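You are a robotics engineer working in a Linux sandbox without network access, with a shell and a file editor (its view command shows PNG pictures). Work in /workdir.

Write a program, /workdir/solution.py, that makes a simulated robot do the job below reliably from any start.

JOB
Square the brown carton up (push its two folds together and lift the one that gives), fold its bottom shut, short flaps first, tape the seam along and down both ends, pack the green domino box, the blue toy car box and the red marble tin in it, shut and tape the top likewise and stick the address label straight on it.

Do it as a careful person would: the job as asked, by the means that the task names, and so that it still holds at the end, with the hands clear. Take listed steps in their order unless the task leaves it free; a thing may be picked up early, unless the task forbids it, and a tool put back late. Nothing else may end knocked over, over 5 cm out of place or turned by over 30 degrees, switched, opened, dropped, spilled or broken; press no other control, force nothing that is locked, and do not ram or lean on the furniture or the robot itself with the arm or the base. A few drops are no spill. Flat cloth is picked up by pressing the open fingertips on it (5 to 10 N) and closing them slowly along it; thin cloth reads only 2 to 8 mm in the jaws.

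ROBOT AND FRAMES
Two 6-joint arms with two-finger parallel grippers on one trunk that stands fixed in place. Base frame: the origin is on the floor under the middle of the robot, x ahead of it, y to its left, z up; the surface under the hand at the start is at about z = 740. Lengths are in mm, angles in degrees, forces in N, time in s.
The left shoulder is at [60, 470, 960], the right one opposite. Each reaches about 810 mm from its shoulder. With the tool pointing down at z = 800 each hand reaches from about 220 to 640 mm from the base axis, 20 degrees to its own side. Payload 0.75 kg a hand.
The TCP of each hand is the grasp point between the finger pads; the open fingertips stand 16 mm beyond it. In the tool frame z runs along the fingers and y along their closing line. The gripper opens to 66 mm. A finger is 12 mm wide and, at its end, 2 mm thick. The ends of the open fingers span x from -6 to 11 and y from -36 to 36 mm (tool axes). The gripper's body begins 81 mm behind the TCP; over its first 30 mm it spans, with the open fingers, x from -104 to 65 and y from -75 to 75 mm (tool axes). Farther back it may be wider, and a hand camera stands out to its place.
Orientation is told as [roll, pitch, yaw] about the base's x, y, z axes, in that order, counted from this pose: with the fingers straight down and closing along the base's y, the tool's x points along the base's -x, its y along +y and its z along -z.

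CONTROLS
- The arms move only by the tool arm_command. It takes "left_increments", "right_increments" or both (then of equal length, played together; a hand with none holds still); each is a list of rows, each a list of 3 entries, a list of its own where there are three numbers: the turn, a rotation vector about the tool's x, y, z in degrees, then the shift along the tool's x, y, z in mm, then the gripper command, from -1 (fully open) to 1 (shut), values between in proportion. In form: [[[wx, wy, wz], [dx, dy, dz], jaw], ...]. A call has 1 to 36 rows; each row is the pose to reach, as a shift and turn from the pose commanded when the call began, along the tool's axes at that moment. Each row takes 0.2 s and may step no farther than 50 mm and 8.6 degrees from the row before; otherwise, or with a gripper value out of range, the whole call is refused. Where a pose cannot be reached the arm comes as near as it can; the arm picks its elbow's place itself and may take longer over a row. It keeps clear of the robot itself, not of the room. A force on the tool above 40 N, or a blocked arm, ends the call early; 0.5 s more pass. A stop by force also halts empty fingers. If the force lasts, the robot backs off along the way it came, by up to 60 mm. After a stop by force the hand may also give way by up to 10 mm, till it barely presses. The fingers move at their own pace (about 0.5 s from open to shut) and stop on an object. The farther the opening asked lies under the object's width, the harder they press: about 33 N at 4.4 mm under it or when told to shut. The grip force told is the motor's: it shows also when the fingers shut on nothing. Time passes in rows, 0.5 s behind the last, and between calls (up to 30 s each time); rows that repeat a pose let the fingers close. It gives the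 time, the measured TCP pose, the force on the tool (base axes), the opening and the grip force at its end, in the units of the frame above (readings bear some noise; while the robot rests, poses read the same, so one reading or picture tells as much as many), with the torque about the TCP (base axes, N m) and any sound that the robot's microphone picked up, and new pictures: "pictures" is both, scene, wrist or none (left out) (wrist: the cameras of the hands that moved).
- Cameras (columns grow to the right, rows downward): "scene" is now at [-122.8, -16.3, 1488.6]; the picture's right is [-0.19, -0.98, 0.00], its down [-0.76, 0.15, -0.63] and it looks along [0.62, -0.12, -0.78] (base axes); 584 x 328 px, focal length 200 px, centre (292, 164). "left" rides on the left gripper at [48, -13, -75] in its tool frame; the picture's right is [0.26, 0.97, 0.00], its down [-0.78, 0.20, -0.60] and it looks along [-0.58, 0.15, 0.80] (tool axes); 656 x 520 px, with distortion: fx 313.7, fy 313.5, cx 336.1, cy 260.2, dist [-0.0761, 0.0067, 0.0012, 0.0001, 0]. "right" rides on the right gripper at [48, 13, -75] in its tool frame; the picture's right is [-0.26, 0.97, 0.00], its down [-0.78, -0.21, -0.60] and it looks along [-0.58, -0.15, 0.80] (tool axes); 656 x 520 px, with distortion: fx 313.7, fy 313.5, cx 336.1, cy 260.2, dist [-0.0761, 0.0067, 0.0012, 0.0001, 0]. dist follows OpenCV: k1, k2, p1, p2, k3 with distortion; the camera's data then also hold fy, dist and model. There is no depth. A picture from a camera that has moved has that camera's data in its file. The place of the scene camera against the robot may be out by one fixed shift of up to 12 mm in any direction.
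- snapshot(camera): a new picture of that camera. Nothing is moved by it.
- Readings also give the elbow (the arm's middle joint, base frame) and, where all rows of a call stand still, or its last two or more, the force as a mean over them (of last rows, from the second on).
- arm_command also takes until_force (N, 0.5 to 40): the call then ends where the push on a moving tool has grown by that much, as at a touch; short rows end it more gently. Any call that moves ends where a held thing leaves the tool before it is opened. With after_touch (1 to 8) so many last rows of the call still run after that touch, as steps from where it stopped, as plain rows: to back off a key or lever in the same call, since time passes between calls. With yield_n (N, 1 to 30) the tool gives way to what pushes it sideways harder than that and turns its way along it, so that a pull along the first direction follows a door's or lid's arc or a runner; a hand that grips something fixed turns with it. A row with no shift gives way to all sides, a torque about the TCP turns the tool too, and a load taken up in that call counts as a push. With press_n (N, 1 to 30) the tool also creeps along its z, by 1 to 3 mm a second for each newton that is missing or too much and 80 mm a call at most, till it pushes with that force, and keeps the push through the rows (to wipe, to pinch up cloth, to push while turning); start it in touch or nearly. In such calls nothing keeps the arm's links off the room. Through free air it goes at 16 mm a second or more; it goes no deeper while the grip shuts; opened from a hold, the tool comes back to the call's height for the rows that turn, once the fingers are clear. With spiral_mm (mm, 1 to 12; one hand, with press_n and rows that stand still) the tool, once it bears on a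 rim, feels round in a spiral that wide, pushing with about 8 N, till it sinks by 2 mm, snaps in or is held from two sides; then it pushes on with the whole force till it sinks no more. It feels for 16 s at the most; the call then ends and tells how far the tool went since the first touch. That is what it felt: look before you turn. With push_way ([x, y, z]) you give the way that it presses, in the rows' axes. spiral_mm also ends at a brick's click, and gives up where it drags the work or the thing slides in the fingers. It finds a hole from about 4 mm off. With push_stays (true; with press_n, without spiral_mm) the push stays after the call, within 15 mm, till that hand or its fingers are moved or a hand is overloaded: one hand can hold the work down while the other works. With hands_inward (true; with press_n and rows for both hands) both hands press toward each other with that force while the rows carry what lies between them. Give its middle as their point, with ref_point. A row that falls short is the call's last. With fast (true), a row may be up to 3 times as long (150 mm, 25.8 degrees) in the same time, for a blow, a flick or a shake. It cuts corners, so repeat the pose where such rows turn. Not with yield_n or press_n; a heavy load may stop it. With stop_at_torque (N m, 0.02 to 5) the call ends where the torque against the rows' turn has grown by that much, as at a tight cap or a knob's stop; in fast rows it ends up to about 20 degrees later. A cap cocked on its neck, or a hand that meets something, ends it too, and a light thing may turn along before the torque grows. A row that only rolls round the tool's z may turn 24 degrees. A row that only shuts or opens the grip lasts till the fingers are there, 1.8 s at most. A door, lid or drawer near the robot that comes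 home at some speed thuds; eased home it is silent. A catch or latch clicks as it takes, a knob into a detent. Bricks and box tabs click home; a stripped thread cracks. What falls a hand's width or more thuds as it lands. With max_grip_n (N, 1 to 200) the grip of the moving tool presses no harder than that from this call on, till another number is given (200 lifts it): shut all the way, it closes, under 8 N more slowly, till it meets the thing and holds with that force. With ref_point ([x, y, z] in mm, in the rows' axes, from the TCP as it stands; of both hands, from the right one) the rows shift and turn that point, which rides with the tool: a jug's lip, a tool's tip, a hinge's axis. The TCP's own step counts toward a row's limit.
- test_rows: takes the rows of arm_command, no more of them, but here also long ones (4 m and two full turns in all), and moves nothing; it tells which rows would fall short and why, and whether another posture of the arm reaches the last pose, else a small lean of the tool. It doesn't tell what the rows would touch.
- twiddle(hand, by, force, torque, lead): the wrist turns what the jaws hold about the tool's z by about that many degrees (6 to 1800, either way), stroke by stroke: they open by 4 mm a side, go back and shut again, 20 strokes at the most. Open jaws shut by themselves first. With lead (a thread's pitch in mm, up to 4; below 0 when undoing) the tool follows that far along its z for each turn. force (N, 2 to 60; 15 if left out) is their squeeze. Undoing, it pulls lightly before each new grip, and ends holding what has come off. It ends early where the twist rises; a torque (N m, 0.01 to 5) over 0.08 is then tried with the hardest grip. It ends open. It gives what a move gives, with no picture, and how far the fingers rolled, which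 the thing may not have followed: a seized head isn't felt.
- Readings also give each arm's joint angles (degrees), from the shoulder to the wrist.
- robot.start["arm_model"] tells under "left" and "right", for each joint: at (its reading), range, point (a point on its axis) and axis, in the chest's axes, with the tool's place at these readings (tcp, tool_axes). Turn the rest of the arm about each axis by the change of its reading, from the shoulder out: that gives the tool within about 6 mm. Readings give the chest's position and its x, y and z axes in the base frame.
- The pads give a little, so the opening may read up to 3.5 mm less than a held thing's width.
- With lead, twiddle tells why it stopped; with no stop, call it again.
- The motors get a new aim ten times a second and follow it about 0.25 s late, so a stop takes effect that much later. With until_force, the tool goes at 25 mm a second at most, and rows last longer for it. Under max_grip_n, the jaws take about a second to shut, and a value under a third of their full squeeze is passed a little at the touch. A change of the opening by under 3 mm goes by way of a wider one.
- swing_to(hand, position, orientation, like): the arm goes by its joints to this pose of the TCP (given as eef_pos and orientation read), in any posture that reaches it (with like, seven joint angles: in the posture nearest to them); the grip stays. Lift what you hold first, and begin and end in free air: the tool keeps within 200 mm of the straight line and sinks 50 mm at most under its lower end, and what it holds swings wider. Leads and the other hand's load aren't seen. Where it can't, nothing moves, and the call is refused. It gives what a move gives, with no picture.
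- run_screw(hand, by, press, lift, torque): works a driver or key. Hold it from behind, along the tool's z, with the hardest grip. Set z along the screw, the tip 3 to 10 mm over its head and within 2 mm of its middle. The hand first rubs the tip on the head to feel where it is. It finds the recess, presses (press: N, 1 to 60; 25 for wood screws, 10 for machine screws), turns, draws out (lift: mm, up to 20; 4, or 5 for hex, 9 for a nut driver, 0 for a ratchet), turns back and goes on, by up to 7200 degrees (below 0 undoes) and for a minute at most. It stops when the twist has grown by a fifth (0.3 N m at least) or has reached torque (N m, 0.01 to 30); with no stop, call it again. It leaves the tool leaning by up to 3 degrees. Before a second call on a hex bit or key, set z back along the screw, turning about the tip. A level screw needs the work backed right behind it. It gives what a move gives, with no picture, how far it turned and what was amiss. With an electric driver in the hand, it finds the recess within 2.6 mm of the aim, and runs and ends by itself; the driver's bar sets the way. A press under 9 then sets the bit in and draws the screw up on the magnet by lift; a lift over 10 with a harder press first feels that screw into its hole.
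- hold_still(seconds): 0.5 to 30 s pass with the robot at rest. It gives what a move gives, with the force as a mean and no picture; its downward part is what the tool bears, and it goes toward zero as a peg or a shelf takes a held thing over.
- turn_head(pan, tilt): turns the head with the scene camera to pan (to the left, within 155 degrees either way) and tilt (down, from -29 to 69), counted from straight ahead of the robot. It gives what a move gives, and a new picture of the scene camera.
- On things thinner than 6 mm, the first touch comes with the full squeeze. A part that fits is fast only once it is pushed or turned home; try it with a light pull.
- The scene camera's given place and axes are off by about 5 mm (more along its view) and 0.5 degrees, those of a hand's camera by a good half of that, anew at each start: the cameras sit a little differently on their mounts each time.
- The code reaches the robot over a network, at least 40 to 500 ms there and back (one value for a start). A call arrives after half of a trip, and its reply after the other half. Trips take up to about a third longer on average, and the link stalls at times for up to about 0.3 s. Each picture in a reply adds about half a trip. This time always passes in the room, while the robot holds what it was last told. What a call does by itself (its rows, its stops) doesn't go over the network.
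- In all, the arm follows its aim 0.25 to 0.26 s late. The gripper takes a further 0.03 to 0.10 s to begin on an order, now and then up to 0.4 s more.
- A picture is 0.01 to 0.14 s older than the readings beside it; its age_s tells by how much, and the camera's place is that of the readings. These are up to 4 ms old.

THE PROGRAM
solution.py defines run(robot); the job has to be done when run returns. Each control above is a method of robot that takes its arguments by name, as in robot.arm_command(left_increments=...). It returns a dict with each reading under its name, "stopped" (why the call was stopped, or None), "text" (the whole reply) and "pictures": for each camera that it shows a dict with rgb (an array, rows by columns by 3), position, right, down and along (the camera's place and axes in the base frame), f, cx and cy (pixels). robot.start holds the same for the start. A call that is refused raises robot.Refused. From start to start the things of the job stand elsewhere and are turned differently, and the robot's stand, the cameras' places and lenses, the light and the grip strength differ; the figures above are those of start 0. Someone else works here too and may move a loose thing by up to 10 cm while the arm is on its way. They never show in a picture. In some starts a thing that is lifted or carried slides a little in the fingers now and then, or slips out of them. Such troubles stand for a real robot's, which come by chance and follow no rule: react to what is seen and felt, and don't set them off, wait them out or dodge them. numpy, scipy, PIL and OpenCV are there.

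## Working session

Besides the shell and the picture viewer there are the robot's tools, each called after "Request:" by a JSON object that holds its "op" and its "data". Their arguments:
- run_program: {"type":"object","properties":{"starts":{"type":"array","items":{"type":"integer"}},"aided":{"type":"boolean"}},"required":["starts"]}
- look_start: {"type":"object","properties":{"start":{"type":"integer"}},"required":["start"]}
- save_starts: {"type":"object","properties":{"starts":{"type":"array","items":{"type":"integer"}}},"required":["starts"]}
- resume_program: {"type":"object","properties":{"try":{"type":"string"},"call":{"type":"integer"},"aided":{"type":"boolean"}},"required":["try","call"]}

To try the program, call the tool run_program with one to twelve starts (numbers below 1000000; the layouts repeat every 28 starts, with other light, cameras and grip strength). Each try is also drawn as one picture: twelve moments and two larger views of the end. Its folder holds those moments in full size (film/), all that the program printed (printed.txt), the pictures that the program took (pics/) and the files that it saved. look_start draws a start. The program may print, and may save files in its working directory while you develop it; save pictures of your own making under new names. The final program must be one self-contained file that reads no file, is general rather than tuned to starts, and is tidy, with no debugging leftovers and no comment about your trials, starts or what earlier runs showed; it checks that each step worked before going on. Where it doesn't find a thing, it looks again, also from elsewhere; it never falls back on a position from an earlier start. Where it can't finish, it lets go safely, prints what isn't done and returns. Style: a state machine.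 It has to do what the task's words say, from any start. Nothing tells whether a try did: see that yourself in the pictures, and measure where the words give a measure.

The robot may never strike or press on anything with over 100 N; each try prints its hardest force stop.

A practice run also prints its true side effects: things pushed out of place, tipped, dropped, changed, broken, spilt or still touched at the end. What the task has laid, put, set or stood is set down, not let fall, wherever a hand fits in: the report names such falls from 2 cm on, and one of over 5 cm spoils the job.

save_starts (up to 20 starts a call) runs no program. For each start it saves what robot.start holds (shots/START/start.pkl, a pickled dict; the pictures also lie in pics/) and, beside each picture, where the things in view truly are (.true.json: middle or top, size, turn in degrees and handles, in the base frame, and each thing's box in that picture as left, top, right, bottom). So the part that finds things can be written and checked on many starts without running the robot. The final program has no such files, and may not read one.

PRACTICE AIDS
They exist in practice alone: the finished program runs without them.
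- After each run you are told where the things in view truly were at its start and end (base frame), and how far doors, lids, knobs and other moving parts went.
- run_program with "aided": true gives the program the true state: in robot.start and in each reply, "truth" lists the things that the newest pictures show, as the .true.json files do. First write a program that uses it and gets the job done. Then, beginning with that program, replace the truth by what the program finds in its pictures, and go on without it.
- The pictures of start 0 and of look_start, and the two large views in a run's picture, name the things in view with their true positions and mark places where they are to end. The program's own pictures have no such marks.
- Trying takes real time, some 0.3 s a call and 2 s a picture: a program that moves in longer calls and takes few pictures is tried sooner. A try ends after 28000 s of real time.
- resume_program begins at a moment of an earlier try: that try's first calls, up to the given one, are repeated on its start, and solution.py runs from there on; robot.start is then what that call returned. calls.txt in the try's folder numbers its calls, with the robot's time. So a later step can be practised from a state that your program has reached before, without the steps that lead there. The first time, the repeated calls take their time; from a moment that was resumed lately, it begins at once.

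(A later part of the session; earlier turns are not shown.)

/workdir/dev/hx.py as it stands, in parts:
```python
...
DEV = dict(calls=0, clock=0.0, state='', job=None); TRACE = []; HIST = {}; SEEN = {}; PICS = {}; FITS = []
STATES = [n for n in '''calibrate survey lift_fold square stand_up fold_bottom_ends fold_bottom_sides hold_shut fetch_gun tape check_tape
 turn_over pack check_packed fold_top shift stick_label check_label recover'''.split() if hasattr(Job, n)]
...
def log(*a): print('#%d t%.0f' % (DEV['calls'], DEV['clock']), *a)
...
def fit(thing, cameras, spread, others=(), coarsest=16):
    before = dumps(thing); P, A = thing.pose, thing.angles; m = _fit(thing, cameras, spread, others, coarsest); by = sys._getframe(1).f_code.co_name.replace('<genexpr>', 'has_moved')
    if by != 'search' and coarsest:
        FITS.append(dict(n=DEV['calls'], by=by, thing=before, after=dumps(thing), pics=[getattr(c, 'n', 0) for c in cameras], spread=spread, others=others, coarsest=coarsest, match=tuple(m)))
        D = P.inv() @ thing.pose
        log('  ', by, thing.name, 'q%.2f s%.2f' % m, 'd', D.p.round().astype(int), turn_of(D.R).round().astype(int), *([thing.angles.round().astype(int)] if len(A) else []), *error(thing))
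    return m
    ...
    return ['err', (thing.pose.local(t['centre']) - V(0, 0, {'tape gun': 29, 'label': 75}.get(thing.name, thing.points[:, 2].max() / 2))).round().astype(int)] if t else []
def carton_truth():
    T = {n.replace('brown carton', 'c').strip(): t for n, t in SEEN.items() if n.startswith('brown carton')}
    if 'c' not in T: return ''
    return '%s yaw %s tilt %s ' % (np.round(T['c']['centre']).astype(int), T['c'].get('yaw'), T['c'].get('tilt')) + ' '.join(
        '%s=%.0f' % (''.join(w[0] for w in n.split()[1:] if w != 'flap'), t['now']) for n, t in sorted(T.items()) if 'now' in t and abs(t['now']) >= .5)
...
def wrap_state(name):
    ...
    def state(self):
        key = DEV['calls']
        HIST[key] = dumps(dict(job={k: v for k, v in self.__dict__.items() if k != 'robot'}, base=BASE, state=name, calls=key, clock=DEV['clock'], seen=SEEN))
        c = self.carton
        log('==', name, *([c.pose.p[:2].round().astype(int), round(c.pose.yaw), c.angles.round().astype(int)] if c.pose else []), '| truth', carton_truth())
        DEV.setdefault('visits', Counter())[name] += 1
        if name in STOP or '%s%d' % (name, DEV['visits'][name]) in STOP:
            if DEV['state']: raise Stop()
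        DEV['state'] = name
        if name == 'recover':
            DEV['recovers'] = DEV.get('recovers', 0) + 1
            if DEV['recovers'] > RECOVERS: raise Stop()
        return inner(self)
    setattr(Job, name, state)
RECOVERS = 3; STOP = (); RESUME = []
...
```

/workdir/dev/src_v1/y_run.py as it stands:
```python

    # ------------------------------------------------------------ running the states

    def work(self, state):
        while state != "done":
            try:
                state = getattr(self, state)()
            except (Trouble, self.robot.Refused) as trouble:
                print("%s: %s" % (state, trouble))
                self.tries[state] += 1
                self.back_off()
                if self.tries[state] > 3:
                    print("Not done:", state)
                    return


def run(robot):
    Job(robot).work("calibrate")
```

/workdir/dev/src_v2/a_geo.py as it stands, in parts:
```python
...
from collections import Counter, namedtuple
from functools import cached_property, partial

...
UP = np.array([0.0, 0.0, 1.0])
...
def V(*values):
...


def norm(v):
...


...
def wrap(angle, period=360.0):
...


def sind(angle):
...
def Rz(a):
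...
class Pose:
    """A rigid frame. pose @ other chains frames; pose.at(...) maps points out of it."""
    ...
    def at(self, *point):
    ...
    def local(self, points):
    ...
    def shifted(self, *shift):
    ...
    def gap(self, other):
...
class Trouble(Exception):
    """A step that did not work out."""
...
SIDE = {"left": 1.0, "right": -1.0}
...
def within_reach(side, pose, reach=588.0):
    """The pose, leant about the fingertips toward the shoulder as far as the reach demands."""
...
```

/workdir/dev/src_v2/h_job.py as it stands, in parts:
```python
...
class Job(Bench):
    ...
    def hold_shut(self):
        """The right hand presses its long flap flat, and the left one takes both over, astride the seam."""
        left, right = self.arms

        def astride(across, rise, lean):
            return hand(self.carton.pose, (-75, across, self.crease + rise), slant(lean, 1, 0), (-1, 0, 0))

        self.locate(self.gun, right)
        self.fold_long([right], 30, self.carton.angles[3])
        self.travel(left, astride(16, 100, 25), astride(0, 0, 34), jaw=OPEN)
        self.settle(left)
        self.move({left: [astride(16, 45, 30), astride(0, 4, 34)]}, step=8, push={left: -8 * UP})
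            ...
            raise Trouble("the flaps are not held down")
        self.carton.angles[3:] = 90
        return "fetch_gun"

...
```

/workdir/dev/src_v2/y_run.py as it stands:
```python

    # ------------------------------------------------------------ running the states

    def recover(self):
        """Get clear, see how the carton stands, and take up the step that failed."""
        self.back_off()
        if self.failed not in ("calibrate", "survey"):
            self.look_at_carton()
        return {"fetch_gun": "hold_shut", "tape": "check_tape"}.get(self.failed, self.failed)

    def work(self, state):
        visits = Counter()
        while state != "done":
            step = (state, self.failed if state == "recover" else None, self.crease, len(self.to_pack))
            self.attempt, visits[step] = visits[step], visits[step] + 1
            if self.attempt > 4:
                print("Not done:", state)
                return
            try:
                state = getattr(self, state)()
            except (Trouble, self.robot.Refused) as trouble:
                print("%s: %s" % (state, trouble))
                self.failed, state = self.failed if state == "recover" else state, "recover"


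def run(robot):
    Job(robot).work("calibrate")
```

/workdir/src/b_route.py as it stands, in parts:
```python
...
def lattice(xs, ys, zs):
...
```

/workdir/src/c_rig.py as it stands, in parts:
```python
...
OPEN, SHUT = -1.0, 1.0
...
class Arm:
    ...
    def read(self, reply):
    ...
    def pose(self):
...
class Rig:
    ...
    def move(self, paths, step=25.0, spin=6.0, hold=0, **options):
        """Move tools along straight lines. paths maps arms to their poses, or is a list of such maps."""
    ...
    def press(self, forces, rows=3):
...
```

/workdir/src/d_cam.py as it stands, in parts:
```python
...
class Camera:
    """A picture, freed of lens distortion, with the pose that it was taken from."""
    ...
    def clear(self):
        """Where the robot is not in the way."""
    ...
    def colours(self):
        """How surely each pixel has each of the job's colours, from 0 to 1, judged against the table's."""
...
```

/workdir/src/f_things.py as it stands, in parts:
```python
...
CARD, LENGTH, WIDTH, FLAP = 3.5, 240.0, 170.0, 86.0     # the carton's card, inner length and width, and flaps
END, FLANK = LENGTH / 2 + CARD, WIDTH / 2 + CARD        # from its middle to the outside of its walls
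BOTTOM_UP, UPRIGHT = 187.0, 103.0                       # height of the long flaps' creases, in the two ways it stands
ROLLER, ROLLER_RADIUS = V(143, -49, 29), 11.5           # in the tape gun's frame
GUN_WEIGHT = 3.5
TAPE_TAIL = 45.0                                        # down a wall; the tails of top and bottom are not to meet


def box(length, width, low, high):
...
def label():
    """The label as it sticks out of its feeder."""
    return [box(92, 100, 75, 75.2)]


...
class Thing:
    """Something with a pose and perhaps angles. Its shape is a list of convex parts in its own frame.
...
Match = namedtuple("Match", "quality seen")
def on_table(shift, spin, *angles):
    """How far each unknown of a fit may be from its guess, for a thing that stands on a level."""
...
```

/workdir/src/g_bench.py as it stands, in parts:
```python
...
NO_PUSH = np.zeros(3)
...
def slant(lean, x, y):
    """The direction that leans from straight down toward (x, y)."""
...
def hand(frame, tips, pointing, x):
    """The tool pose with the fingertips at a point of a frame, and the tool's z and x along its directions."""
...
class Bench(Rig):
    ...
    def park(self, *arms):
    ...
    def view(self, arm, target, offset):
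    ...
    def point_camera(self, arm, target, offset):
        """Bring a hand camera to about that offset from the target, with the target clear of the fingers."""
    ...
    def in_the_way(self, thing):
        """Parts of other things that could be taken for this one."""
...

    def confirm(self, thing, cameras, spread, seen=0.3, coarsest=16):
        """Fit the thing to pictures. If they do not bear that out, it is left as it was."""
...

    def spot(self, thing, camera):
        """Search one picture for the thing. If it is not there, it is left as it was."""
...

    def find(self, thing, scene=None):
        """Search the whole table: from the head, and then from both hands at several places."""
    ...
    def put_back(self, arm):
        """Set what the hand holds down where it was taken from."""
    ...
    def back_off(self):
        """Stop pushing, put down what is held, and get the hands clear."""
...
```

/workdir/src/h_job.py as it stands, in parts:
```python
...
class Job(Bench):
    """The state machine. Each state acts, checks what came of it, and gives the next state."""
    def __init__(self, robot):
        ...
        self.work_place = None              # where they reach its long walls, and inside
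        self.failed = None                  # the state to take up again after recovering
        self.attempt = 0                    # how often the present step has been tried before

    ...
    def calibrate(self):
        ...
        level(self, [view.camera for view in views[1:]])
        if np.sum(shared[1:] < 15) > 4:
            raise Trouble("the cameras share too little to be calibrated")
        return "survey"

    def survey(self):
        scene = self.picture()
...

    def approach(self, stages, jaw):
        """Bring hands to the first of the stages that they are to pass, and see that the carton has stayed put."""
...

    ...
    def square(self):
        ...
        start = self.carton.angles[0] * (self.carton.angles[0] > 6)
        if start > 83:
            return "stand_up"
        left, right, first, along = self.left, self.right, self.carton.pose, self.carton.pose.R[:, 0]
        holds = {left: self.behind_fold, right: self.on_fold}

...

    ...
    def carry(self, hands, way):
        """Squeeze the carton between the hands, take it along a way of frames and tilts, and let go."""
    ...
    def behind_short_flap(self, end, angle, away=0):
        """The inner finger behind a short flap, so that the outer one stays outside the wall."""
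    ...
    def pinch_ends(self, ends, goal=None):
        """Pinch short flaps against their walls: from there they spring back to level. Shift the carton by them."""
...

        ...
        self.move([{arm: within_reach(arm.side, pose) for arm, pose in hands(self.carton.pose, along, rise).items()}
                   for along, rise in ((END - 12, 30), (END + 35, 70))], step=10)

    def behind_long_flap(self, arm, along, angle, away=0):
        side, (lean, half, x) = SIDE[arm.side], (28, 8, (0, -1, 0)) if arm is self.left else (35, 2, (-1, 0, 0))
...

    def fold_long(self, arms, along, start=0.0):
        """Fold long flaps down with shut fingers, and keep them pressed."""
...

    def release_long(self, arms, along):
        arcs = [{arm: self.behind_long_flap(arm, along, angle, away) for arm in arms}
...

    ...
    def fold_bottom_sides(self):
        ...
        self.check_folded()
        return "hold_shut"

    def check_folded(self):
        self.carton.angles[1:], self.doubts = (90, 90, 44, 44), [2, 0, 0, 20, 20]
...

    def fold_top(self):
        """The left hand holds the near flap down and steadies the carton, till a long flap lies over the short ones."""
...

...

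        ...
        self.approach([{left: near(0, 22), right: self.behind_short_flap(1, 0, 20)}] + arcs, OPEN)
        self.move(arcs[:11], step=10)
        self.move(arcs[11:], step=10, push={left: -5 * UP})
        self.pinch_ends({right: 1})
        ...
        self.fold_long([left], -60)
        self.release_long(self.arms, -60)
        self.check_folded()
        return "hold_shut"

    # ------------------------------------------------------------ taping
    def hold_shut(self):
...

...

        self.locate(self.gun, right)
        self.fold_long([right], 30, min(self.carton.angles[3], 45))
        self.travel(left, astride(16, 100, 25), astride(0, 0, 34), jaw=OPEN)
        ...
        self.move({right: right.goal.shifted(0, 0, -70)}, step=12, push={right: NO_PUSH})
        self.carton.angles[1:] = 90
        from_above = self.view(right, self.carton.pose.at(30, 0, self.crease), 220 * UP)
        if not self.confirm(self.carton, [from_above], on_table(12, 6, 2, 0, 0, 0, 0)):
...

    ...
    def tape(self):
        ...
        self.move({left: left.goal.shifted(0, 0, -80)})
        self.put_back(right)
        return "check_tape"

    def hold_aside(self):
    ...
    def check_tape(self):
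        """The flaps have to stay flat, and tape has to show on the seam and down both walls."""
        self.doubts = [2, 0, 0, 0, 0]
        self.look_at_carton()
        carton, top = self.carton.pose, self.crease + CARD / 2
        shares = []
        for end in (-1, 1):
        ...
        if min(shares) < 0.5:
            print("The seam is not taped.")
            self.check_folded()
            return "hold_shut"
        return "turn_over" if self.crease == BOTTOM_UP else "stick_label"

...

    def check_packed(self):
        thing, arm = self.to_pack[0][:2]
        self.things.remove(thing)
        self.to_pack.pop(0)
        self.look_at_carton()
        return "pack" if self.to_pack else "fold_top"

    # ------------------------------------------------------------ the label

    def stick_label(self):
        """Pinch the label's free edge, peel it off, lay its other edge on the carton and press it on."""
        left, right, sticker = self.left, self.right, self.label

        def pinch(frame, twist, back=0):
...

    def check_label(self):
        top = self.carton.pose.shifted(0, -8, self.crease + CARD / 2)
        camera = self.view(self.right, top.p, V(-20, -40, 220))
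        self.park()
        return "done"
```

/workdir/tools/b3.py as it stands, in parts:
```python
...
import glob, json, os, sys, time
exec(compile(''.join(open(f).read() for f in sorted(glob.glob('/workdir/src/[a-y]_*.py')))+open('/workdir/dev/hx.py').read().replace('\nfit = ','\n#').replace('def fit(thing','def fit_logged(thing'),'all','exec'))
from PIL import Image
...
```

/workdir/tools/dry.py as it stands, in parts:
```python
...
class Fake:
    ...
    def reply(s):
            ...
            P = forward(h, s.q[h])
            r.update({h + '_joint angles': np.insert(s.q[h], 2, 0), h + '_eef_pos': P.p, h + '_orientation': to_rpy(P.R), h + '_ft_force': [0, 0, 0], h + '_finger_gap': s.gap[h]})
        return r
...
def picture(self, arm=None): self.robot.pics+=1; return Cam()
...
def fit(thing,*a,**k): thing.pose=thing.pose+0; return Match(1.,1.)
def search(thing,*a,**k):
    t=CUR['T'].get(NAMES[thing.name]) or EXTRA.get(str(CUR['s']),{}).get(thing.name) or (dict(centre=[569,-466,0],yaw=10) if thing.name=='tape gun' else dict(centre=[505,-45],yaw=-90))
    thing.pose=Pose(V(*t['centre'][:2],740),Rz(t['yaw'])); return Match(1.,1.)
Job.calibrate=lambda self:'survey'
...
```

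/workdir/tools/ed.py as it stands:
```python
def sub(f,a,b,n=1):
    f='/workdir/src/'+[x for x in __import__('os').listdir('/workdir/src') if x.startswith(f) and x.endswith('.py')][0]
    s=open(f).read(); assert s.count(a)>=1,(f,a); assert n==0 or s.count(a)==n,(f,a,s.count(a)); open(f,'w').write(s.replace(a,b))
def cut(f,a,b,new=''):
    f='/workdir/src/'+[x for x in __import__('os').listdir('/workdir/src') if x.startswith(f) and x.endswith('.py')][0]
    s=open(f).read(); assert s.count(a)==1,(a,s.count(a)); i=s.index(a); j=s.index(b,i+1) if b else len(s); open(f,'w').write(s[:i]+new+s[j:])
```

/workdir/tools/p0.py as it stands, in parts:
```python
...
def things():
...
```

```bash
cd /workdir && cp -r src dev/src_v3 && cat > /tmp/e.py <<'E'
exec(open('/workdir/tools/ed.py').read())
sub('h_','''        self.failed = None                  # the state to take up again after recovering
''','''        self.ends_down = False              # whether the upper short flaps have been folded right in
        self.taped = False                  # whether tape has been seen on the upper seam
        self.after_trouble = "calibrate"    # the state to go on from after recovering
''')
sub('h_','''        if np.sum(shared[1:] < 15) > 4:
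            raise Trouble("the cameras share too little to be calibrated")
        return "survey"
''','''        if np.sum(shared[1:] < 15) > 4:
            raise Trouble("the cameras share too little to be calibrated")
        self.after_trouble = "survey"
        return "survey"
''')
cut('h_','''        self.look_at_carton()
        return "square"
''','''    def approach(''','''        self.after_trouble = "inspect"
        return "inspect"

    # ------------------------------------------------------------ watching the carton

    def inspect(self):
        """Look at the carton, and choose the step that it is ready for."""
        self.look_at_carton()
        if self.carton.shape is lying_carton:
            return "stand_up" if self.carton.angles[0] > 83 else "square"
        near, far, right, left = self.carton.angles[1:]
        self.ends_down &= min(near, far) > 30
        if self.ends_down:
            self.carton.angles[1:3], self.doubts[1:3] = 95, (0, 0)
        shift, spin = self.carton.pose.gap(self.place)
        if shift > 28 or spin > 12:
            return "shift"
        if self.taped:
            return "turn_over" if self.crease == BOTTOM_UP else "stick_label"
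        if self.crease == UPRIGHT and self.to_pack:
            return "pack"
        if self.ends_down and min(right, left) > 28:
            return "check_tape" if min(right, left) == 90 else "hold_shut"
        if self.crease == BOTTOM_UP:
            return "fold_sides" if self.ends_down else "fold_bottom_ends"
        return "fold_sides" if self.ends_down and right > 28 else "fold_top"

    @property
    def place(self):
        return self.folding_place if self.crease == BOTTOM_UP and not self.ends_down else self.work_place

    def expect(self, pose, *angles):
        self.carton.pose, self.carton.angles = pose, V(*angles)

    def look_at_carton(self):
        """Measure the carton's pose and angles from both sides. Long flaps that were flat may have sprung up."""
        carton = self.carton
        for offset in (V(-80, 230, 330), V(-30, 180, 380), V(-140, 260, 300)):
            for arm in sorted(self.arms, key=lambda arm: norm(arm.tips - carton.middle)):
                self.point_camera(arm, carton.middle, offset * V(1, SIDE[arm.side], 1))
            cameras = [self.picture(arm) for arm in (self.left, self.right, None)]
            guesses = [(carton.angles, on_table(25, 12, *self.doubts))]
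            if 90 in carton.angles[3:]:
                guesses = [(V(*carton.angles[:3], 90, 90), on_table(25, 12, 2, 0, 0, 0, 0)),
                           (np.minimum(carton.angles, (90, 95, 95, 48, 48)), on_table(25, 12, 2, 0, 0, 20, 20))][:2 - self.taped]
            if self.confirm_best(carton, cameras, guesses, coarsest=32):
                return
            carton.yaws = carton.pose.yaw + np.arange(-80, 81, 10)
            self.find(carton)
        raise Trouble("the carton is not as expected")

''')
cut('g_','''    def confirm(self''','''    def spot(''','''    def confirm(self, thing, cameras, spread, **options):
        """Fit the thing to pictures. If they do not bear that out, it is left as it was."""
        return self.confirm_best(thing, cameras, [(thing.angles, spread)], **options)

    def confirm_best(self, thing, cameras, guesses, seen=0.3, coarsest=16):
        """The same from several guesses, each of them angles and a spread."""
        before, results = thing.pose, [(0.6, thing.pose, thing.angles)]
        for angles, spread in guesses:
            thing.pose, thing.angles = before, angles
            match = fit(thing, cameras, spread, self.in_the_way(thing), coarsest)
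            results.append((match.quality * (match.seen >= seen), thing.pose, thing.angles))
        _, thing.pose, thing.angles = max(results, key=lambda result: result[0])
        return thing.pose is not before

''')
sub('h_','''        if start > 83:
            return "stand_up"
''','')
sub('h_','''        self.look_at_carton()
        if self.carton.angles[0] <= 83:
            raise Trouble("the carton does not stay square")
        return "stand_up"
''','''        return "inspect"
''')
sub('h_','''        self.look_at_carton()
        return "fold_bottom_ends"
''','''        return "inspect"
''')
sub('h_','''        self.look_at_carton()
        return "pack"
''','''        self.ends_down = self.taped = False
        return "inspect"

    def shift(self):
        """Bring a carton that has been displaced back to its place, by the two walls that face the hands."""
        def hands(frame, tilt, away=0):
            return {arm: within_reach(arm.side, hand(frame, (0, side * (half + away + 6 * sind(tilt)), 0), slant(90 - tilt, 0, -side), UP))
                    for arm, side in zip(self.arms, (1, -1))}

        quarters = round((self.carton.pose.yaw + self.place.yaw + 20) / 180)
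        half, grasp = END if quarters % 2 else FLANK, Pose((0, 0, self.crease - 45), Rz(-90 * quarters))
        start, end = self.carton.pose @ grasp, self.place @ grasp
        self.carry(hands, [(start, 42), (start + 10 * UP, 42), (end + 10 * UP, 42), (end, 42)])
        self.carton.pose = self.place
        return "inspect"
''')
cut('h_','''    def fold_long(self''','''    def release_long(''','''    def fold_long(self, arms, along):
        """Fold long flaps down with shut fingers, and keep them pressed."""
        flaps = {arm: 4 if arm is self.left else 3 for arm in arms}
        starts = {arm: min(self.carton.angles[flap], 45) for arm, flap in flaps.items()}
        outside = [{arm: within_reach(arm.side, self.behind_long_flap(arm, along, start, 25 + start / 2) + rise * max(40 - start, 0))
                    for arm, start in starts.items()} for rise in (UP, 0 * UP)]
        arcs = [{arm: self.behind_long_flap(arm, along, start + t * (92 - start)) for arm, start in starts.items()}
                for t in np.linspace(0, 1, 11)]
        self.approach(outside + arcs, SHUT)
        self.doubts[3:] = 25, 25
        self.move(outside[1:] + arcs, step=10)
        self.press({arm: -14 * UP for arm in arms})
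        self.carton.angles[list(flaps.values())] = 90
        if max(self.carton.pose.local(arm.tips)[2] for arm in arms) > self.crease + 16:
            raise Trouble("a long flap does not go down")

''')
cut('h_','''    def release_long(''','''    def fold_top(''','''    def release_long(self, along):
        arcs = [{arm: self.behind_long_flap(arm, along, angle, away) for arm in self.arms}
                for angle, away in ((85, 4), (60, 4), (35, 6), (30, 50))]
        self.move(arcs[0], push={arm: NO_PUSH for arm in self.arms})
        self.move(arcs[1:], step=12)
        self.carton.angles[3:] = 44

    def fold_bottom_ends(self):
        ends = {self.left: -1, self.right: 1}
        arcs = [{arm: self.behind_short_flap(end, angle) for arm, end in ends.items()} for angle in range(0, 127, 9)]
        self.approach([{arm: self.behind_short_flap(end, 0, 20) for arm, end in ends.items()}] + arcs, OPEN)
        self.carton.angles[1:3] = 40
        self.move(arcs, step=10)
        self.pinch_ends(ends, self.work_place)
        return "inspect"

    def fold_sides(self):
        """Fold both long flaps at once, so that the light carton is not pushed away."""
        self.fold_long(self.arms, -30)
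        self.release_long(-30)
        return "inspect"

''')
sub('h_','''                   for along, rise in ((END - 12, 30), (END + 35, 70))], step=10)
''','''                   for along, rise in ((END - 12, 30), (END + 35, 70))], step=10)
        self.ends_down = True
''')
sub('h_','''        self.move(arcs[:11], step=10)
''','''        self.carton.angles[1:3], self.doubts[1:3] = 40, (15, 15)
        self.move(arcs[:11], step=10)
''')
sub('h_','''        self.release_long(self.arms, -60)
        self.check_folded()
        return "hold_shut"
''','''        self.release_long(-60)
        return "inspect"
''')
sub('h_','''self.fold_long([right], 30, min(self.carton.angles[3], 45))''','''self.fold_long([right], 30)''')
sub('h_','''        self.carton.angles[1:] = 90
''','''        self.carton.angles[3:] = 90
''')
sub('h_','''        self.put_back(right)
        return "check_tape"
''','''        self.put_back(right)
        return "inspect"
''')
cut('h_','''        """The flaps have to stay flat''','''        carton, top = self.carton.pose, self.crease + CARD / 2
        shares''','''        """Tape has to show on the seam and down both walls."""
''')
sub('h_','''            print("The seam is not taped.")
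            self.check_folded()
            return "hold_shut"
''','''            return "hold_shut"
        self.taped = True
''')
cut('h_','''    def check_packed(''','''    # ------------------------------------------------------------ the label''','''    def check_packed(self):
        """The thing's colour has to show inside the carton."""
        thing, arm = self.to_pack[0][:2]
        camera = self.view(arm, self.carton.pose.at(-20, 0, 40), 300 * UP)
        inside = self.carton.pose.at(lattice(range(-116, 117, 3), range(-81, 82, 3), (45,)))
        if camera.share(thing.colours[0], inside)[0] > 0.008:
            self.things.remove(thing)
            self.to_pack.pop(0)
        else:
            thing.pose = None
        return "inspect"

''')
cut('h_','''    def check_label(''',None,'''    def check_label(self):
        """The label has to lie on the carton, in line with its edges."""
        top = self.carton.pose.shifted(0, 0, self.crease + CARD / 2)
        camera = self.view(self.right, top.p, V(-20, -40, 220))
        stuck = Thing("label", partial(cuboid, *LABEL, 0.2), ["white"], yaws=top.yaw + np.arange(45, 136, 10))
        match = search(stuck, camera, level=top.p[2])
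        if match.quality < 0.5 or np.abs(top.local(stuck.pose.p)).max() > FLANK:
            return "inspect"
        if abs(wrap(stuck.pose.yaw - top.yaw, 90)) > 10:
            print("Not done: the label is on the carton, but not straight.")
        self.park()
        return "done"
''')
sub('f_','''box(92, 100, 75, 75.2)''','''box(*LABEL, 75, 75.2)''')
sub('f_','''GUN_WEIGHT = 3.5
''','''GUN_WEIGHT = 3.5
LABEL = 92.0, 100.0
''')
open('/workdir/src/y_run.py','w').write('''
    # ------------------------------------------------------------ running the states

    def recover(self):
        self.back_off()
        if self.crease == UPRIGHT and self.to_pack and not self.to_pack[0].thing.pose:
            return "check_packed"
        return self.after_trouble

    def not_done(self):
        """The parts of the job that are still open."""
        bottom_up = self.crease == BOTTOM_UP
        parts = [("squaring the carton", self.carton.shape is lying_carton), ("shutting and taping its bottom", bottom_up and not self.taped),
                 *(("packing the " + packing.thing.name, True) for packing in self.to_pack),
                 ("shutting and taping its top", bottom_up or not self.taped), ("sticking the label on", True)]
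        return ", ".join(name for name, is_open in parts if is_open)

    def work(self, state):
        visits = Counter()
        while state != "done":
            step = state, self.crease, len(self.to_pack)
            self.attempt, visits[step] = visits[step], visits[step] + 1
            if self.attempt >= {"inspect": 30, "recover": 10}.get(state, 5):
                with suppress(Trouble, self.robot.Refused):
                    self.back_off()
                print("Not done:", self.not_done())
                return
            try:
                state = getattr(self, state)()
            except (Trouble, self.robot.Refused) as trouble:
                print("%s: %s" % (state, trouble))
                state = "recover"


def run(robot):
    Job(robot).work("calibrate")
''')
sub('a_','''from functools''','''from contextlib import suppress
from functools''')
s=open('/workdir/dev/hx.py').read()
s=s.replace("calibrate survey lift_fold square stand_up fold_bottom_ends fold_bottom_sides","calibrate survey inspect square stand_up fold_bottom_ends fold_sides")
s=s.replace("replace('<genexpr>', 'has_moved')","replace('<genexpr>', 'has_moved').replace('confirm_best', 'confirm')")
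s=s.replace("        log('==', name,","        if name != 'inspect': log('==', name,")
s=s.replace("def carton_truth():","""_share = Camera.share
def share(self, colour, points):
    r = _share(self, colour, points)
    if sys._getframe(1).f_code.co_name in ('check_packed', 'check_tape', '<listcomp>'): SHARES.append('%s %.3f/%.1f' % (colour, *r))
    return r
Camera.share = share; SHARES = []
def goods_truth():
    c = SEEN.get('brown carton inside'); out = []
    if c and DEV['job'].crease == UPRIGHT:
        F = Pose((*c['top'][:2], 740), Rz(wrap(c['yaw'] + 35, 180) - 35))
        for n, t in SEEN.items():
            if ('box' in n or 'tin' in n or n == 'address label') and norm(F.local(t['centre'])[:2]) < 130:
                out.append('%s %s %d/%d' % (n.split()[1][:3], F.local(t['centre']).round().astype(int), wrap(t['yaw'] - F.yaw, 90) * ('tin' not in n), t['tilt']))
    return ' '.join(out)
def carton_truth():""")
s=s.replace("        return inner(self)\n","""        SHARES.clear(); result = inner(self)
        if name.startswith('check'): log('  ->', result, *SHARES, goods_truth())
        return result
""")
open('/workdir/dev/hx.py','w').write(s)
E
python3 /tmp/e.py; sed -n 70,120p tools/dry.py
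```

```text
    t=CUR['T'].get(NAMES[thing.name]) or EXTRA.get(str(CUR['s']),{}).get(thing.name) or (dict(centre=[569,-466,0],yaw=10) if thing.name=='tape gun' else dict(centre=[505,-45],yaw=-90))
    thing.pose=Pose(V(*t['centre'][:2],740),Rz(t['yaw'])); return Match(1.,1.)
Job.calibrate=lambda self:'survey'
def recover(self): raise SystemExit
Job.recover=recover
if __name__=='__main__':
  import multiprocessing as mp, time
  args=[a for a in sys.argv[1:] if a.isdigit()]
  for a in sys.argv[1:]:
    if a.startswith('stop='): setattr(Job,a[5:],lambda self:'done')
  def one(s):
    STAT.clear(); CUR.clear(); CUR.update(s=s,T=truth0(s)); r=Fake(s); job=Job(r); t0=time.process_time()
    try: job.work('calibrate')
    except SystemExit: print('  ^ start',s)
    if args: print(s,'calls',r.calls,'rows',r.rows,'pics',r.pics,'time %.0f'%(r.rows*.2+r.calls*.9+r.pics*2),'cpu %.0f'%(time.process_time()-t0))
    return {k:STAT[k] for k in CUR.get('bad',{})}
  res=mp.Pool(2).map(one,list(map(int,args)) or range(28),1); LINES=''.join(open(f).read() for f in sorted(glob.glob('/workdir/src/[a-y]_*.py'))).split('\n')
  for key in dict.fromkeys(k for r in res for k in r):
    v=sorted(r[key] for r in res if key in r); print(*key,' '.join('%.0f@%d'%x[:2] for x in v[:6]),'(%d)'%len(v),'|',LINES[v[0][2]-1].strip()[:60])
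```

```bash
cd /workdir && python3 - <<'E'
s=open('tools/dry.py').read()
s=s.replace("def search(thing,*a,**k):\n","def search(thing,*a,**k):\n    if 'level' in k: thing.pose=CUR['job'].carton.pose+105*UP; return Match(1.,1.)\n")
s=s.replace("job=Job(r);","job=CUR['job']=Job(r);")
s=s.replace("'left_ft","'left_ft").replace("h + '_ft_force': [0, 0, 0]","h + '_ft_force': [0, 0, 20]")
open('tools/dry.py','w').write(s)
E
time python3 tools/dry.py 0 7 14 25
```

```text
7 calls 290 rows 3142 pics 80 time 1049 cpu 30
14 calls 293 rows 3190 pics 80 time 1062 cpu 28
0 calls 290 rows 3106 pics 80 time 1042 cpu 33
25 calls 290 rows 3202 pics 80 time 1061 cpu 31
tape r arms 19@14 19@7 19@25 19@0 (4) | roll(-50, height, 85, -3, -10)
tape l arms 19@14 19@7 19@25 19@0 (4) | roll(-50, height, 85, -3, -10)
pack^3 l slack 2@0 (1) | self.travel(arm, lowered(215), lowered(150), lowered(0))
tape^ r arms 19@14 19@7 19@0 19@25 (4) | roll(-50, height, 85, -3, -10)
tape^ l arms 19@14 19@7 19@0 19@25 (4) | roll(-50, height, 85, -3, -10)
fetch_gun r marble tin 3@7 (1) | self.pick_up(self.right, self.gun, [hand(ORIGIN, (-28, -17, 
tape r marble tin 3@7 (1) | self.put_back(right)
square l domino box -9@14 (1) | self.move([hands(start, 8), hands(start)], step=5)
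pack^3 l label 4@25 (1) | self.pick_up(arm, thing, grasps, 66, 1.5, range(0, 180, 20) 
real	1m6.353s
user	2m2.000s
sys	0m0.322s
```

```bash
cd /workdir && tools/mk
```

```text
built 00:22:16
```

Request:
{"op": "run_program", "data": {"starts": [7,25,1], "aided": true}}

```text
start 7: the program ran to its end; ended at 1154 s after 444 calls; force stops 2, the hardest at 51 N; side effects: carton back top is still touched; carton front top is still touched; pc gun is still touched; picture: runs/067_start7/film.png
truly, at the start (base frame, mm): brown carton middle [426.0, -65.0, 742.0], turned -90.0 degrees; green domino box middle [370.0, 183.0, 758.0], turned 28.0 degrees; brown carton inside top [381.0, -65.0, 828.0], turned -90.0 degrees; blue toy car box middle [471.0, 357.0, 760.0], turned -71.0 degrees; red marble tin middle [294.0, -446.0, 766.0], turned -81.0 degrees; address label middle [579.0, 170.0, 815.0], turned -119.0 degrees; brown carton front bottom flap middle [332.0, -65.0, 742.0], turned to 0.0 degrees (shut 90.0, open 0.0); brown carton left bottom flap middle [336.0, -29.0, 749.0], turned to 0.0 degrees (shut 90.0, open 0.0); brown carton back bottom flap middle [332.0, -234.0, 752.0], turned to 0.0 degrees (shut 90.0, open 0.0); brown carton left wall middle [426.0, -30.0, 749.0], turned to 2.0 degrees (shut 90.0, open 0.0); brown carton back wall middle [425.0, -235.0, 752.0], turned to 178.0 degrees (shut 90.0, open 0.0); brown carton front top flap middle [520.0, -65.0, 742.0], turned to 0.0 degrees (shut 90.0, open 0.0); brown carton left top flap middle [516.0, -30.0, 749.0], turned to 0.0 degrees (shut 90.0, open 0.0); brown carton back top flap middle [519.0, -235.0, 752.0], turned to 0.0 degrees (shut 90.0, open 0.0); label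 feeder middle [607.0, 154.0, 777.0], turned -119.0 degrees; red tape gun middle [521.0, -446.0, 769.0], turned -10.0 degrees
truly, at the end (base frame, mm): brown carton middle [335.0, -132.0, 792.0], turned 143.0 degrees; green domino box middle [337.0, -77.0, 765.0], turned -37.0 degrees; address label middle [579.0, 170.0, 815.0], turned -119.0 degrees; brown carton right top flap middle [325.0, -13.0, 839.0], turned to 89.9 degrees (shut 90.0, open 0.0); red tape gun middle [548.0, -441.0, 769.0], turned -7.0 degrees; brown carton back top flap middle [411.0, -25.0, 843.0], turned to 90.1 degrees (shut 90.0, open 0.0); brown carton right wall middle [290.0, 13.0, 792.0], turned to 88.4 degrees (shut 90.0, open 0.0); brown carton front top flap middle [362.0, -97.0, 843.0], turned to 90.2 degrees (shut 90.0, open 0.0); brown carton back wall middle [437.0, 9.0, 792.0], turned to 91.6 degrees (shut 90.0, open 0.0); brown carton front bottom flap middle [362.0, -97.0, 742.0], turned to 90.0 degrees (shut 90.0, open 0.0); brown carton left top flap middle [448.0, -110.0, 837.0], turned to 93.1 degrees (shut 90.0, open 0.0); brown carton left bottom flap middle [448.0, -110.0, 745.0], turned to 89.8 degrees (shut 90.0, open 0.0); brown carton left wall middle [483.0, -135.0, 792.0], turned to 88.4 degrees (shut 90.0, open 0.0); label feeder middle [607.0, 154.0, 777.0], turned -119.0 degrees
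truly, parts that move: brown carton front bottom flap turns from 90 (shut) to 0 (open) degrees: 0 at the start, 0 to 91.9 on the way, 90 at the end; brown carton left bottom flap turns from 90 (shut) to 0 (open) degrees: 0 at the start, 0 to 163.9 on the way, 89.8 at the end; brown carton back bottom flap turns from 90 (shut) to 0 (open) degrees: 0 at the start, 0 to 91.6 on the way, 90 at the end; brown carton left wall turns from 90 (shut) to 0 (open) degrees: 2 at the start, 2 to 135 on the way, 88.4 at the end; brown carton back wall turns from 90 (shut) to 0 (open) degrees: 178 at the start, 45 to 178 on the way, 91.6 at the end; brown carton front top flap turns from 90 (shut) to 0 (open) degrees: 0 at the start, -0.6 to 90.4 on the way, 90.2 at the end; brown carton left top flap turns from 90 (shut) to 0 (open) degrees: 0 at the start, 0 to 160.1 on the way, 93.1 at the end; brown carton back top flap turns from 90 (shut) to 0 (open) degrees: 0 at the start, -4.1 to 90.3 on the way, 90.1 at the end

start 25: the program ran to its end; ended at 206 s after 94 calls; force stops 0; side effects: carton right is still touched; carton left is still touched; picture: runs/067_start25/film.png
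truly, at the start (base frame, mm): green domino box middle [492.0, 203.0, 758.0], turned 16.0 degrees; brown carton inside top [460.0, -45.0, 828.0], turned -90.0 degrees; blue toy car box middle [572.0, 318.0, 760.0], turned 139.0 degrees; red marble tin middle [410.0, -420.0, 766.0], turned -90.0 degrees; address label middle [623.0, 190.0, 815.0], turned -90.0 degrees; brown carton back bottom flap middle [411.0, -215.0, 752.0], turned to 0.0 degrees (shut 90.0, open 0.0); brown carton front bottom flap middle [411.0, -45.0, 742.0], turned to 0.0 degrees (shut 90.0, open 0.0); brown carton left bottom flap middle [415.0, -10.0, 749.0], turned to 0.0 degrees (shut 90.0, open 0.0); brown carton back wall middle [505.0, -215.0, 752.0], turned to 178.0 degrees (shut 90.0, open 0.0); brown carton left wall middle [505.0, -10.0, 749.0], turned to 2.0 degrees (shut 90.0, open 0.0); brown carton back top flap middle [599.0, -215.0, 752.0], turned to 0.0 degrees (shut 90.0, open 0.0); brown carton front top flap middle [599.0, -45.0, 742.0], turned to 0.0 degrees (shut 90.0, open 0.0); brown carton left top flap middle [595.0, -10.0, 749.0], turned to 0.0 degrees (shut 90.0, open 0.0)
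truly, at the end (base frame, mm): brown carton middle [491.0, -21.0, 767.0], turned -86.0 degrees; green domino box middle [492.0, 203.0, 758.0], turned 16.0 degrees; brown carton inside top [445.0, -5.0, 852.0], turned -86.0 degrees; blue toy car box middle [572.0, 318.0, 760.0], turned 139.0 degrees; red marble tin middle [410.0, -420.0, 766.0], turned -90.0 degrees; address label middle [623.0, 190.0, 815.0], turned -90.0 degrees; brown carton right wall middle [504.0, -220.0, 813.0], turned to 2.1 degrees (shut 90.0, open 0.0); brown carton left wall middle [488.0, 15.0, 766.0], turned to 2.1 degrees (shut 90.0, open 0.0); brown carton back wall middle [502.0, -184.0, 813.0], turned to 177.9 degrees (shut 90.0, open 0.0); brown carton right bottom flap middle [414.0, -226.0, 813.0], turned to 0.1 degrees (shut 90.0, open 0.0); brown carton right top flap middle [594.0, -214.0, 813.0], turned to -0.0 degrees (shut 90.0, open 0.0); brown carton left bottom flap middle [398.0, 9.0, 767.0], turned to -0.1 degrees (shut 90.0, open 0.0); brown carton left top flap middle [578.0, 21.0, 766.0], turned to 0.2 degrees (shut 90.0, open 0.0); brown carton back bottom flap middle [408.0, -191.0, 813.0], turned to 0.2 degrees (shut 90.0, open 0.0); brown carton back top flap middle [595.0, -178.0, 812.0], turned to 0.4 degrees (shut 90.0, open 0.0); brown carton front bottom flap middle [397.0, -27.0, 767.0], turned to 0.5 degrees (shut 90.0, open 0.0)
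truly, parts that move: brown carton back bottom flap turns from 90 (shut) to 0 (open) degrees: 0 at the start, 0 to 0.2 on the way, 0.2 at the end; brown carton front bottom flap turns from 90 (shut) to 0 (open) degrees: 0 at the start, 0 to 0.5 on the way, 0.5 at the end; brown carton left bottom flap turns from 90 (shut) to 0 (open) degrees: 0 at the start, -0.1 to 0 on the way, -0.1 at the end; brown carton back wall turns from 90 (shut) to 0 (open) degrees: 178 at the start, 177.9 to 178 on the way, 177.9 at the end; brown carton left wall turns from 90 (shut) to 0 (open) degrees: 2 at the start, 2 to 2.1 on the way, 2.1 at the end; brown carton back top flap turns from 90 (shut) to 0 (open) degrees: 0 at the start, 0 to 0.4 on the way, 0.4 at the end; brown carton front top flap turns from 90 (shut) to 0 (open) degrees: 0 at the start, 0 to 0.3 on the way, 0.1 at the end; brown carton left top flap turns from 90 (shut) to 0 (open) degrees: 0 at the start, 0 to 0.2 on the way, 0.2 at the end

start 1: the program ran to its end; ended at 246 s after 108 calls; force stops 0; side effects: carton is still touched; carton right is still touched; carton left is still touched; picture: runs/067_start1/film.png
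truly, at the start (base frame, mm): green domino box middle [450.0, 150.0, 758.0], turned -3.0 degrees; brown carton inside top [460.0, -45.0, 828.0], turned -90.0 degrees; blue toy car box middle [471.0, 270.0, 760.0], turned -179.0 degrees; red marble tin middle [410.0, -420.0, 766.0], turned -90.0 degrees; address label middle [623.0, 190.0, 815.0], turned -90.0 degrees; brown carton left bottom flap middle [415.0, -10.0, 749.0], turned to 0.0 degrees (shut 90.0, open 0.0); brown carton left wall middle [505.0, -10.0, 749.0], turned to 2.0 degrees (shut 90.0, open 0.0); brown carton front bottom flap middle [411.0, -45.0, 742.0], turned to 0.0 degrees (shut 90.0, open 0.0); brown carton back bottom flap middle [411.0, -215.0, 752.0], turned to 0.0 degrees (shut 90.0, open 0.0); label feeder middle [656.0, 190.0, 777.0], turned -90.0 degrees; brown carton left top flap middle [595.0, -10.0, 749.0], turned to 0.0 degrees (shut 90.0, open 0.0); brown carton back wall middle [505.0, -215.0, 752.0], turned to 178.0 degrees (shut 90.0, open 0.0); brown carton front top flap middle [599.0, -45.0, 742.0], turned to 0.0 degrees (shut 90.0, open 0.0); brown carton back top flap middle [599.0, -215.0, 752.0], turned to 0.0 degrees (shut 90.0, open 0.0)
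truly, at the end (base frame, mm): brown carton middle [523.0, -10.0, 766.0], turned -93.0 degrees; green domino box middle [445.0, 152.0, 758.0], turned -1.0 degrees; brown carton inside top [480.0, 10.0, 851.0], turned -93.0 degrees; blue toy car box middle [471.0, 270.0, 760.0], turned -179.0 degrees; red marble tin middle [410.0, -420.0, 766.0], turned -90.0 degrees; address label middle [623.0, 190.0, 815.0], turned -90.0 degrees; brown carton right wall middle [511.0, -210.0, 812.0], turned to 2.0 degrees (shut 90.0, open 0.0); brown carton left wall middle [525.0, 25.0, 766.0], turned to 2.0 degrees (shut 90.0, open 0.0); brown carton back wall middle [513.0, -174.0, 811.0], turned to 178.0 degrees (shut 90.0, open 0.0); brown carton right top flap middle [601.0, -215.0, 811.0], turned to -0.4 degrees (shut 90.0, open 0.0); brown carton right bottom flap middle [422.0, -205.0, 812.0], turned to 0.4 degrees (shut 90.0, open 0.0); brown carton left top flap middle [615.0, 20.0, 766.0], turned to 0.4 degrees (shut 90.0, open 0.0); brown carton left bottom flap middle [435.0, 31.0, 766.0], turned to -0.1 degrees (shut 90.0, open 0.0); brown carton back top flap middle [607.0, -180.0, 811.0], turned to 0.8 degrees (shut 90.0, open 0.0); brown carton back bottom flap middle [420.0, -169.0, 811.0], turned to -0.1 degrees (shut 90.0, open 0.0); label feeder middle [656.0, 190.0, 777.0], turned -90.0 degrees
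truly, parts that move: brown carton left bottom flap turns from 90 (shut) to 0 (open) degrees: 0 at the start, -0.1 to 0.2 on the way, -0.1 at the end; brown carton left wall turns from 90 (shut) to 0 (open) degrees: 2 at the start, 2 to 2.2 on the way, 2 at the end; brown carton front bottom flap turns from 90 (shut) to 0 (open) degrees: 0 at the start, 0 to 0.4 on the way, 0.4 at the end; brown carton back bottom flap turns from 90 (shut) to 0 (open) degrees: 0 at the start, -0.1 to 0.4 on the way, -0.1 at the end; brown carton left top flap turns from 90 (shut) to 0 (open) degrees: 0 at the start, 0 to 0.5 on the way, 0.4 at the end; brown carton back wall turns from 90 (shut) to 0 (open) degrees: 178 at the start, 177.8 to 178 on the way, 178 at the end; brown carton front top flap turns from 90 (shut) to 0 (open) degrees: 0 at the start, -0.2 to 0 on the way, -0.2 at the end; brown carton back top flap turns from 90 (shut) to 0 (open) degrees: 0 at the start, 0 to 0.8 on the way, 0.8 at the end
```

```bash
cd /workdir && tools/log 067
```

```text
00:42:04
-- 067_start1
#49 t134 == square [508 -39] -89 [2] | [505 -45 742] -90 lw=2
#62 t158 confirm carton q0.67 s0.77 d [-11 19 0] [0 0 7] [11]
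square: the fold does not rise
#62 t158 == recover [527 -47] -83 [11] | [509 -48 767] -91 tilt 12 lw=2
#64 t163 ! recover:1856 back_off>move stopped in row 8 (left hand): the arm was blocked (hand on something outside)
recover: stopped in row 8 (left hand): the arm was blocked (hand on something outside)
#64 t163 == recover [527 -47] -83 [11] | [496 -38 768] -88 tilt 13 lw=2
#74 t178 confirm carton q0.94 s0.91 d [-23 -20 0] [0 0 -6] [2]
#74 t178 == square [504 -27] -89 [2] | [501 -32 742] -89 lw=2
#87 t204 confirm carton q0.67 s0.76 d [-6 17 0] [0 0 7] [10]
square: the fold does not rise
#87 t204 == recover [521 -36] -81 [10] | [503 -38 766] -89 tilt 12 lw=2
#90 t214 ! recover:1856 back_off>park heard: thud
#95 t220 confirm carton q0.92 s0.91 d [-37 7 0] [0 0 -11] [2]
#95 t220 == square [522 2] -93 [2] | [520 -4 742] -93 bt=1 lt=0 lw=2
#108 t246 confirm carton q0.71 s0.77 d [-14 18 0] [0 0 8] [9]
square: the fold does not rise
#108 t246 == recover [540 -4] -84 [9] | [523 -10 766] -93 tilt 12 bt=1 lw=2
#108 t246 end
-- 067_start25
#54 t137 == square [505 -41] -90 [2] | [505 -45 742] -90 lw=2
#67 t159 confirm carton q0.81 s0.75 d [-12 21 0] [0 0 6] [10]
square: the fold does not rise
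#67 t159 == recover [526 -49] -84 [10] | [510 -49 766] -91 tilt 12 lw=2
#69 t163 ! recover:1856 back_off>move stopped in row 9 (left hand): the arm was blocked (hand on something outside)
recover: stopped in row 9 (left hand): the arm was blocked (hand on something outside)
#69 t163 == recover [526 -49] -84 [10] | [494 -38 768] -88 tilt 12 lw=2
#79 t178 confirm carton q0.94 s0.90 d [-21 -30 0] [0 0 -3] [2]
#79 t178 == square [494 -31] -87 [2] | [494 -34 742] -87 fb=0 lw=2
#92 t202 confirm carton q0.80 s0.75 d [-3 18 0] [0 0 7] [10]
square: the fold does not rise
#92 t202 == recover [512 -35] -81 [10] | [496 -35 766] -87 tilt 12 fb=0 lw=2
#94 t206 ! recover:1856 back_off>move stopped in row 8 (left hand): the arm was blocked (hand on something outside)
recover: stopped in row 8 (left hand): the arm was blocked (hand on something outside)
#94 t206 == recover [512 -35] -81 [10] | [491 -21 767] -86 tilt 12 fb=0 lw=2
#94 t206 end
-- 067_start7
#49 t142 == square [426 -64] -90 [2] | [426 -65 742] -90 lw=2
#60 t164 confirm carton q0.74 s0.74 d [-7 23 0] [0 0 4] [10]
square: the fold does not rise
#60 t164 == recover [448 -76] -86 [10] | [432 -69 766] -91 tilt 12 lw=2
#68 t182 confirm carton q0.94 s0.90 d [-26 -20 0] [0 0 -4] [5]
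#68 t182 == square [427 -51] -90 [5] | [426 -52 742] -90 lw=5
#102 t263 == stand_up [419 -75] -93 [86] | [418 -76 742] -93 bt=-1 lt=1 lw=86
#117 t305 == fold_bottom_ends [388 -59] -90 [1 5 2 0 3] | [300 -60 876] -90 bt=1 ft=-1 lt=1 lw=90
#122 t324 ! fold_bottom_ends:1604 pinch_ends>move stopped in row 4 (left hand): the held thing left the tool
#123 t325 ! fold_bottom_ends:1604 pinch_ends>move stopped (right hand): the held thing left the tool
#124 t326 ! fold_bottom_ends:1604 pinch_ends>move stopped (left hand): the held thing left the tool
#134 t350 == fold_sides [387 -51] -39 [0 95 95 -1 3] | [330 -120 876] -39 ft=0 lb=96 lt=1 lw=90 rb=97
#146 t392 == hold_shut [388 -48] -40 [0 95 95 38 52] | [331 -117 876] -40 bb=49 fb=48 ft=2 lb=96 lt=1 lw=91 rb=97
#159 t429 confirm carton q0.90 s0.77 d [-2 -9 0] [0 0 0] [-2 95 95 90 90]
#159 t429 == fetch_gun [381 -53] -40 [-2 95 95 90 90] | [326 -121 876] -40 bb=92 bt=-3 fb=92 ft=6 lb=114 lt=1 lw=90 rb=117
#170 t455 ! fetch_gun:1662 pick_up>settle stopped in row 3 (right hand): the force on the tool passed its limit at 51 N
fetch_gun: stopped in row 3 (right hand): the force on the tool passed its limit at 51 N
#170 t455 == recover [381 -53] -40 [-2 95 95 90 90] | [327 -120 876] -40 bb=90 bt=-2 fb=91 ft=5 lb=101 lt=1 lw=90 rb=103
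#181 t480 == hold_shut [384 -48] -39 [2 95 95 56 57] | [326 -115 876] -39 bb=54 fb=54 ft=1 lb=96 lt=1 lw=88 rb=97
#193 t516 == fetch_gun [378 -53] -40 [0 95 95 90 90] | [321 -119 876] -39 bb=90 bt=-2 fb=91 ft=5 lb=104 lt=1 lw=88 rb=97
#207 t549 == tape [378 -53] -40 [0 95 95 90 90] | [321 -119 876] -39 bb=90 bt=-2 fb=91 ft=5 lb=104 lt=1 lw=88 rb=97
#210 t562 check_hold tape gun q0.75 s0.69 d [0 0 -9] [0 6 0] err [0 0 5]
#231 t616 ! tape:1716 roll>move heard: snap
#246 t655 == check_tape [383 -51] -38 [3 95 95 90 90] | [324 -118 876] -39 bb=90 bt=-1 fb=91 ft=2 lb=99 lt=1 lw=88 rb=97
#250 t675 -> turn_over orange 1.000/1 orange 1.000/1 orange 1.000/1 orange 1.000/1.0
#250 t675 == turn_over [383 -51] -38 [3 95 95 90 90] | [324 -118 876] -39 bb=90 bt=-1 fb=91 ft=2 lb=99 lt=1 lw=88 rb=97
#267 t732 == pack [390 -55] -35 [-1 0 2 -1 4] | [340 -128 792] 145 bb=90 fb=90 lb=96 lt=1 lw=88 rb=93
#278 t763 check_hold domino box q1.00 s0.76 d [0 0 0] [0 0 0] err [0 -1 0]
#291 t786 == check_packed [390 -55] -35 [-1 0 2 -1 4] | [340 -128 792] 145 bb=90 fb=90 lb=90 lt=1 lw=88 rb=90
#293 t793 -> inspect green 0.072/0.9 dom [-34 -41 25] 1/0
#298 t801 == pack [389 -55] -35 [-1 0 2 -1 5] | [340 -128 792] 145 bb=90 fb=90 lb=90 lt=1 lw=88 rb=90
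#310 t833 check_hold toy car box q0.96 s0.79 d [0 0 -1] [0 0 0] err [-1 -1 1]
#320 t852 == check_packed [389 -55] -35 [-1 0 2 -1 5] | [338 -136 792] 145 bb=90 bt=-2 fb=90 lb=90 lt=1 lw=88 rb=90
#322 t860 -> inspect blue 0.109/0.9 dom [-35 -41 25] 1/0 toy [-18 10 27] 0/0
#327 t868 == pack [388 -62] -35 [-1 0 2 -2 3] | [338 -136 792] 145 bb=90 bt=-2 fb=90 lb=90 lt=1 lw=88 rb=90
#329 t874 confirm marble tin q0.71 s1.00 d [-2 0 0] [0 0 8] err [-3 0 0]
#338 t895 check_hold marble tin q0.98 s0.80 d [-2 0 1] [0 2 0] err [1 0 -1]
pack: something is in the way of the marble tin
#346 t911 == recover [388 -62] -35 [-1 0 2 -2 3] | [338 -136 792] 145 bb=90 bt=-2 fb=90 lb=90 lt=1 lw=88 rb=90
#358 t939 == pack [389 -61] -35 [-1 0 3 -2 3] | [338 -136 792] 145 bb=90 bt=-2 fb=90 lb=90 lt=1 lw=88 rb=90
#360 t946 confirm marble tin q0.76 s1.00 d [4 1 0] [0 0 -8] err [-2 -1 -3]
#363 t952 has_moved marble tin q0.84 s0.52 d [-5 -88 0] [0 0 0] err [-5 -6 -4]
#375 t978 check_hold marble tin q0.94 s0.83 d [-3 0 -2] [0 2 0] err [1 0 -2]
#385 t997 == check_packed [389 -61] -35 [-1 0 3 -2 3] | [338 -136 792] 145 bb=90 bt=-2 fb=90 lb=90 lt=1 lw=88 rb=90
#387 t999 -> inspect red 0.010/1 dom [-35 -41 25] 1/0 toy [-8 6 27] 1/0 mar [-85 49 33] 0/0
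#392 t1006 == fold_top [388 -63] -35 [-1 0 3 -1 3] | [338 -136 792] 145 bb=90 bt=-2 fb=90 lb=90 lt=1 lw=88 rb=90
#398 t1030 ! fold_top:1627 pinch_ends>move stopped in row 4 (right hand): the held thing left the tool
#425 t1099 == hold_shut [388 -59] -38 [-2 95 95 54 49] | [336 -131 792] 143 bb=90 bt=47 fb=90 ft=53 lb=90 lt=93 lw=88 rb=90 rt=88
#437 t1134 == fetch_gun [384 -60] -38 [-4 95 95 90 90] | [335 -131 792] 142 bb=90 bt=90 fb=90 ft=90 lb=90 lt=93 lw=88 rb=90 rt=90
#443 t1149 has_moved tape gun q0.65 s1.00 d [0 1 0] [0 0 1] err [-9 -3 7]
#444 t1154 ! fetch_gun:1662 pick_up>glide stopped in row 12 (right hand): the force on the tool passed its limit at 40 N
fetch_gun: stopped in row 12 (right hand): the force on the tool passed its limit at 40 N
#444 t1154 == recover [384 -60] -38 [-4 95 95 90 90] | [335 -132 792] 143 bb=90 bt=90 fb=90 ft=90 lb=90 lt=93 lw=88 rb=90 rt=90
#444 t1154 end
```

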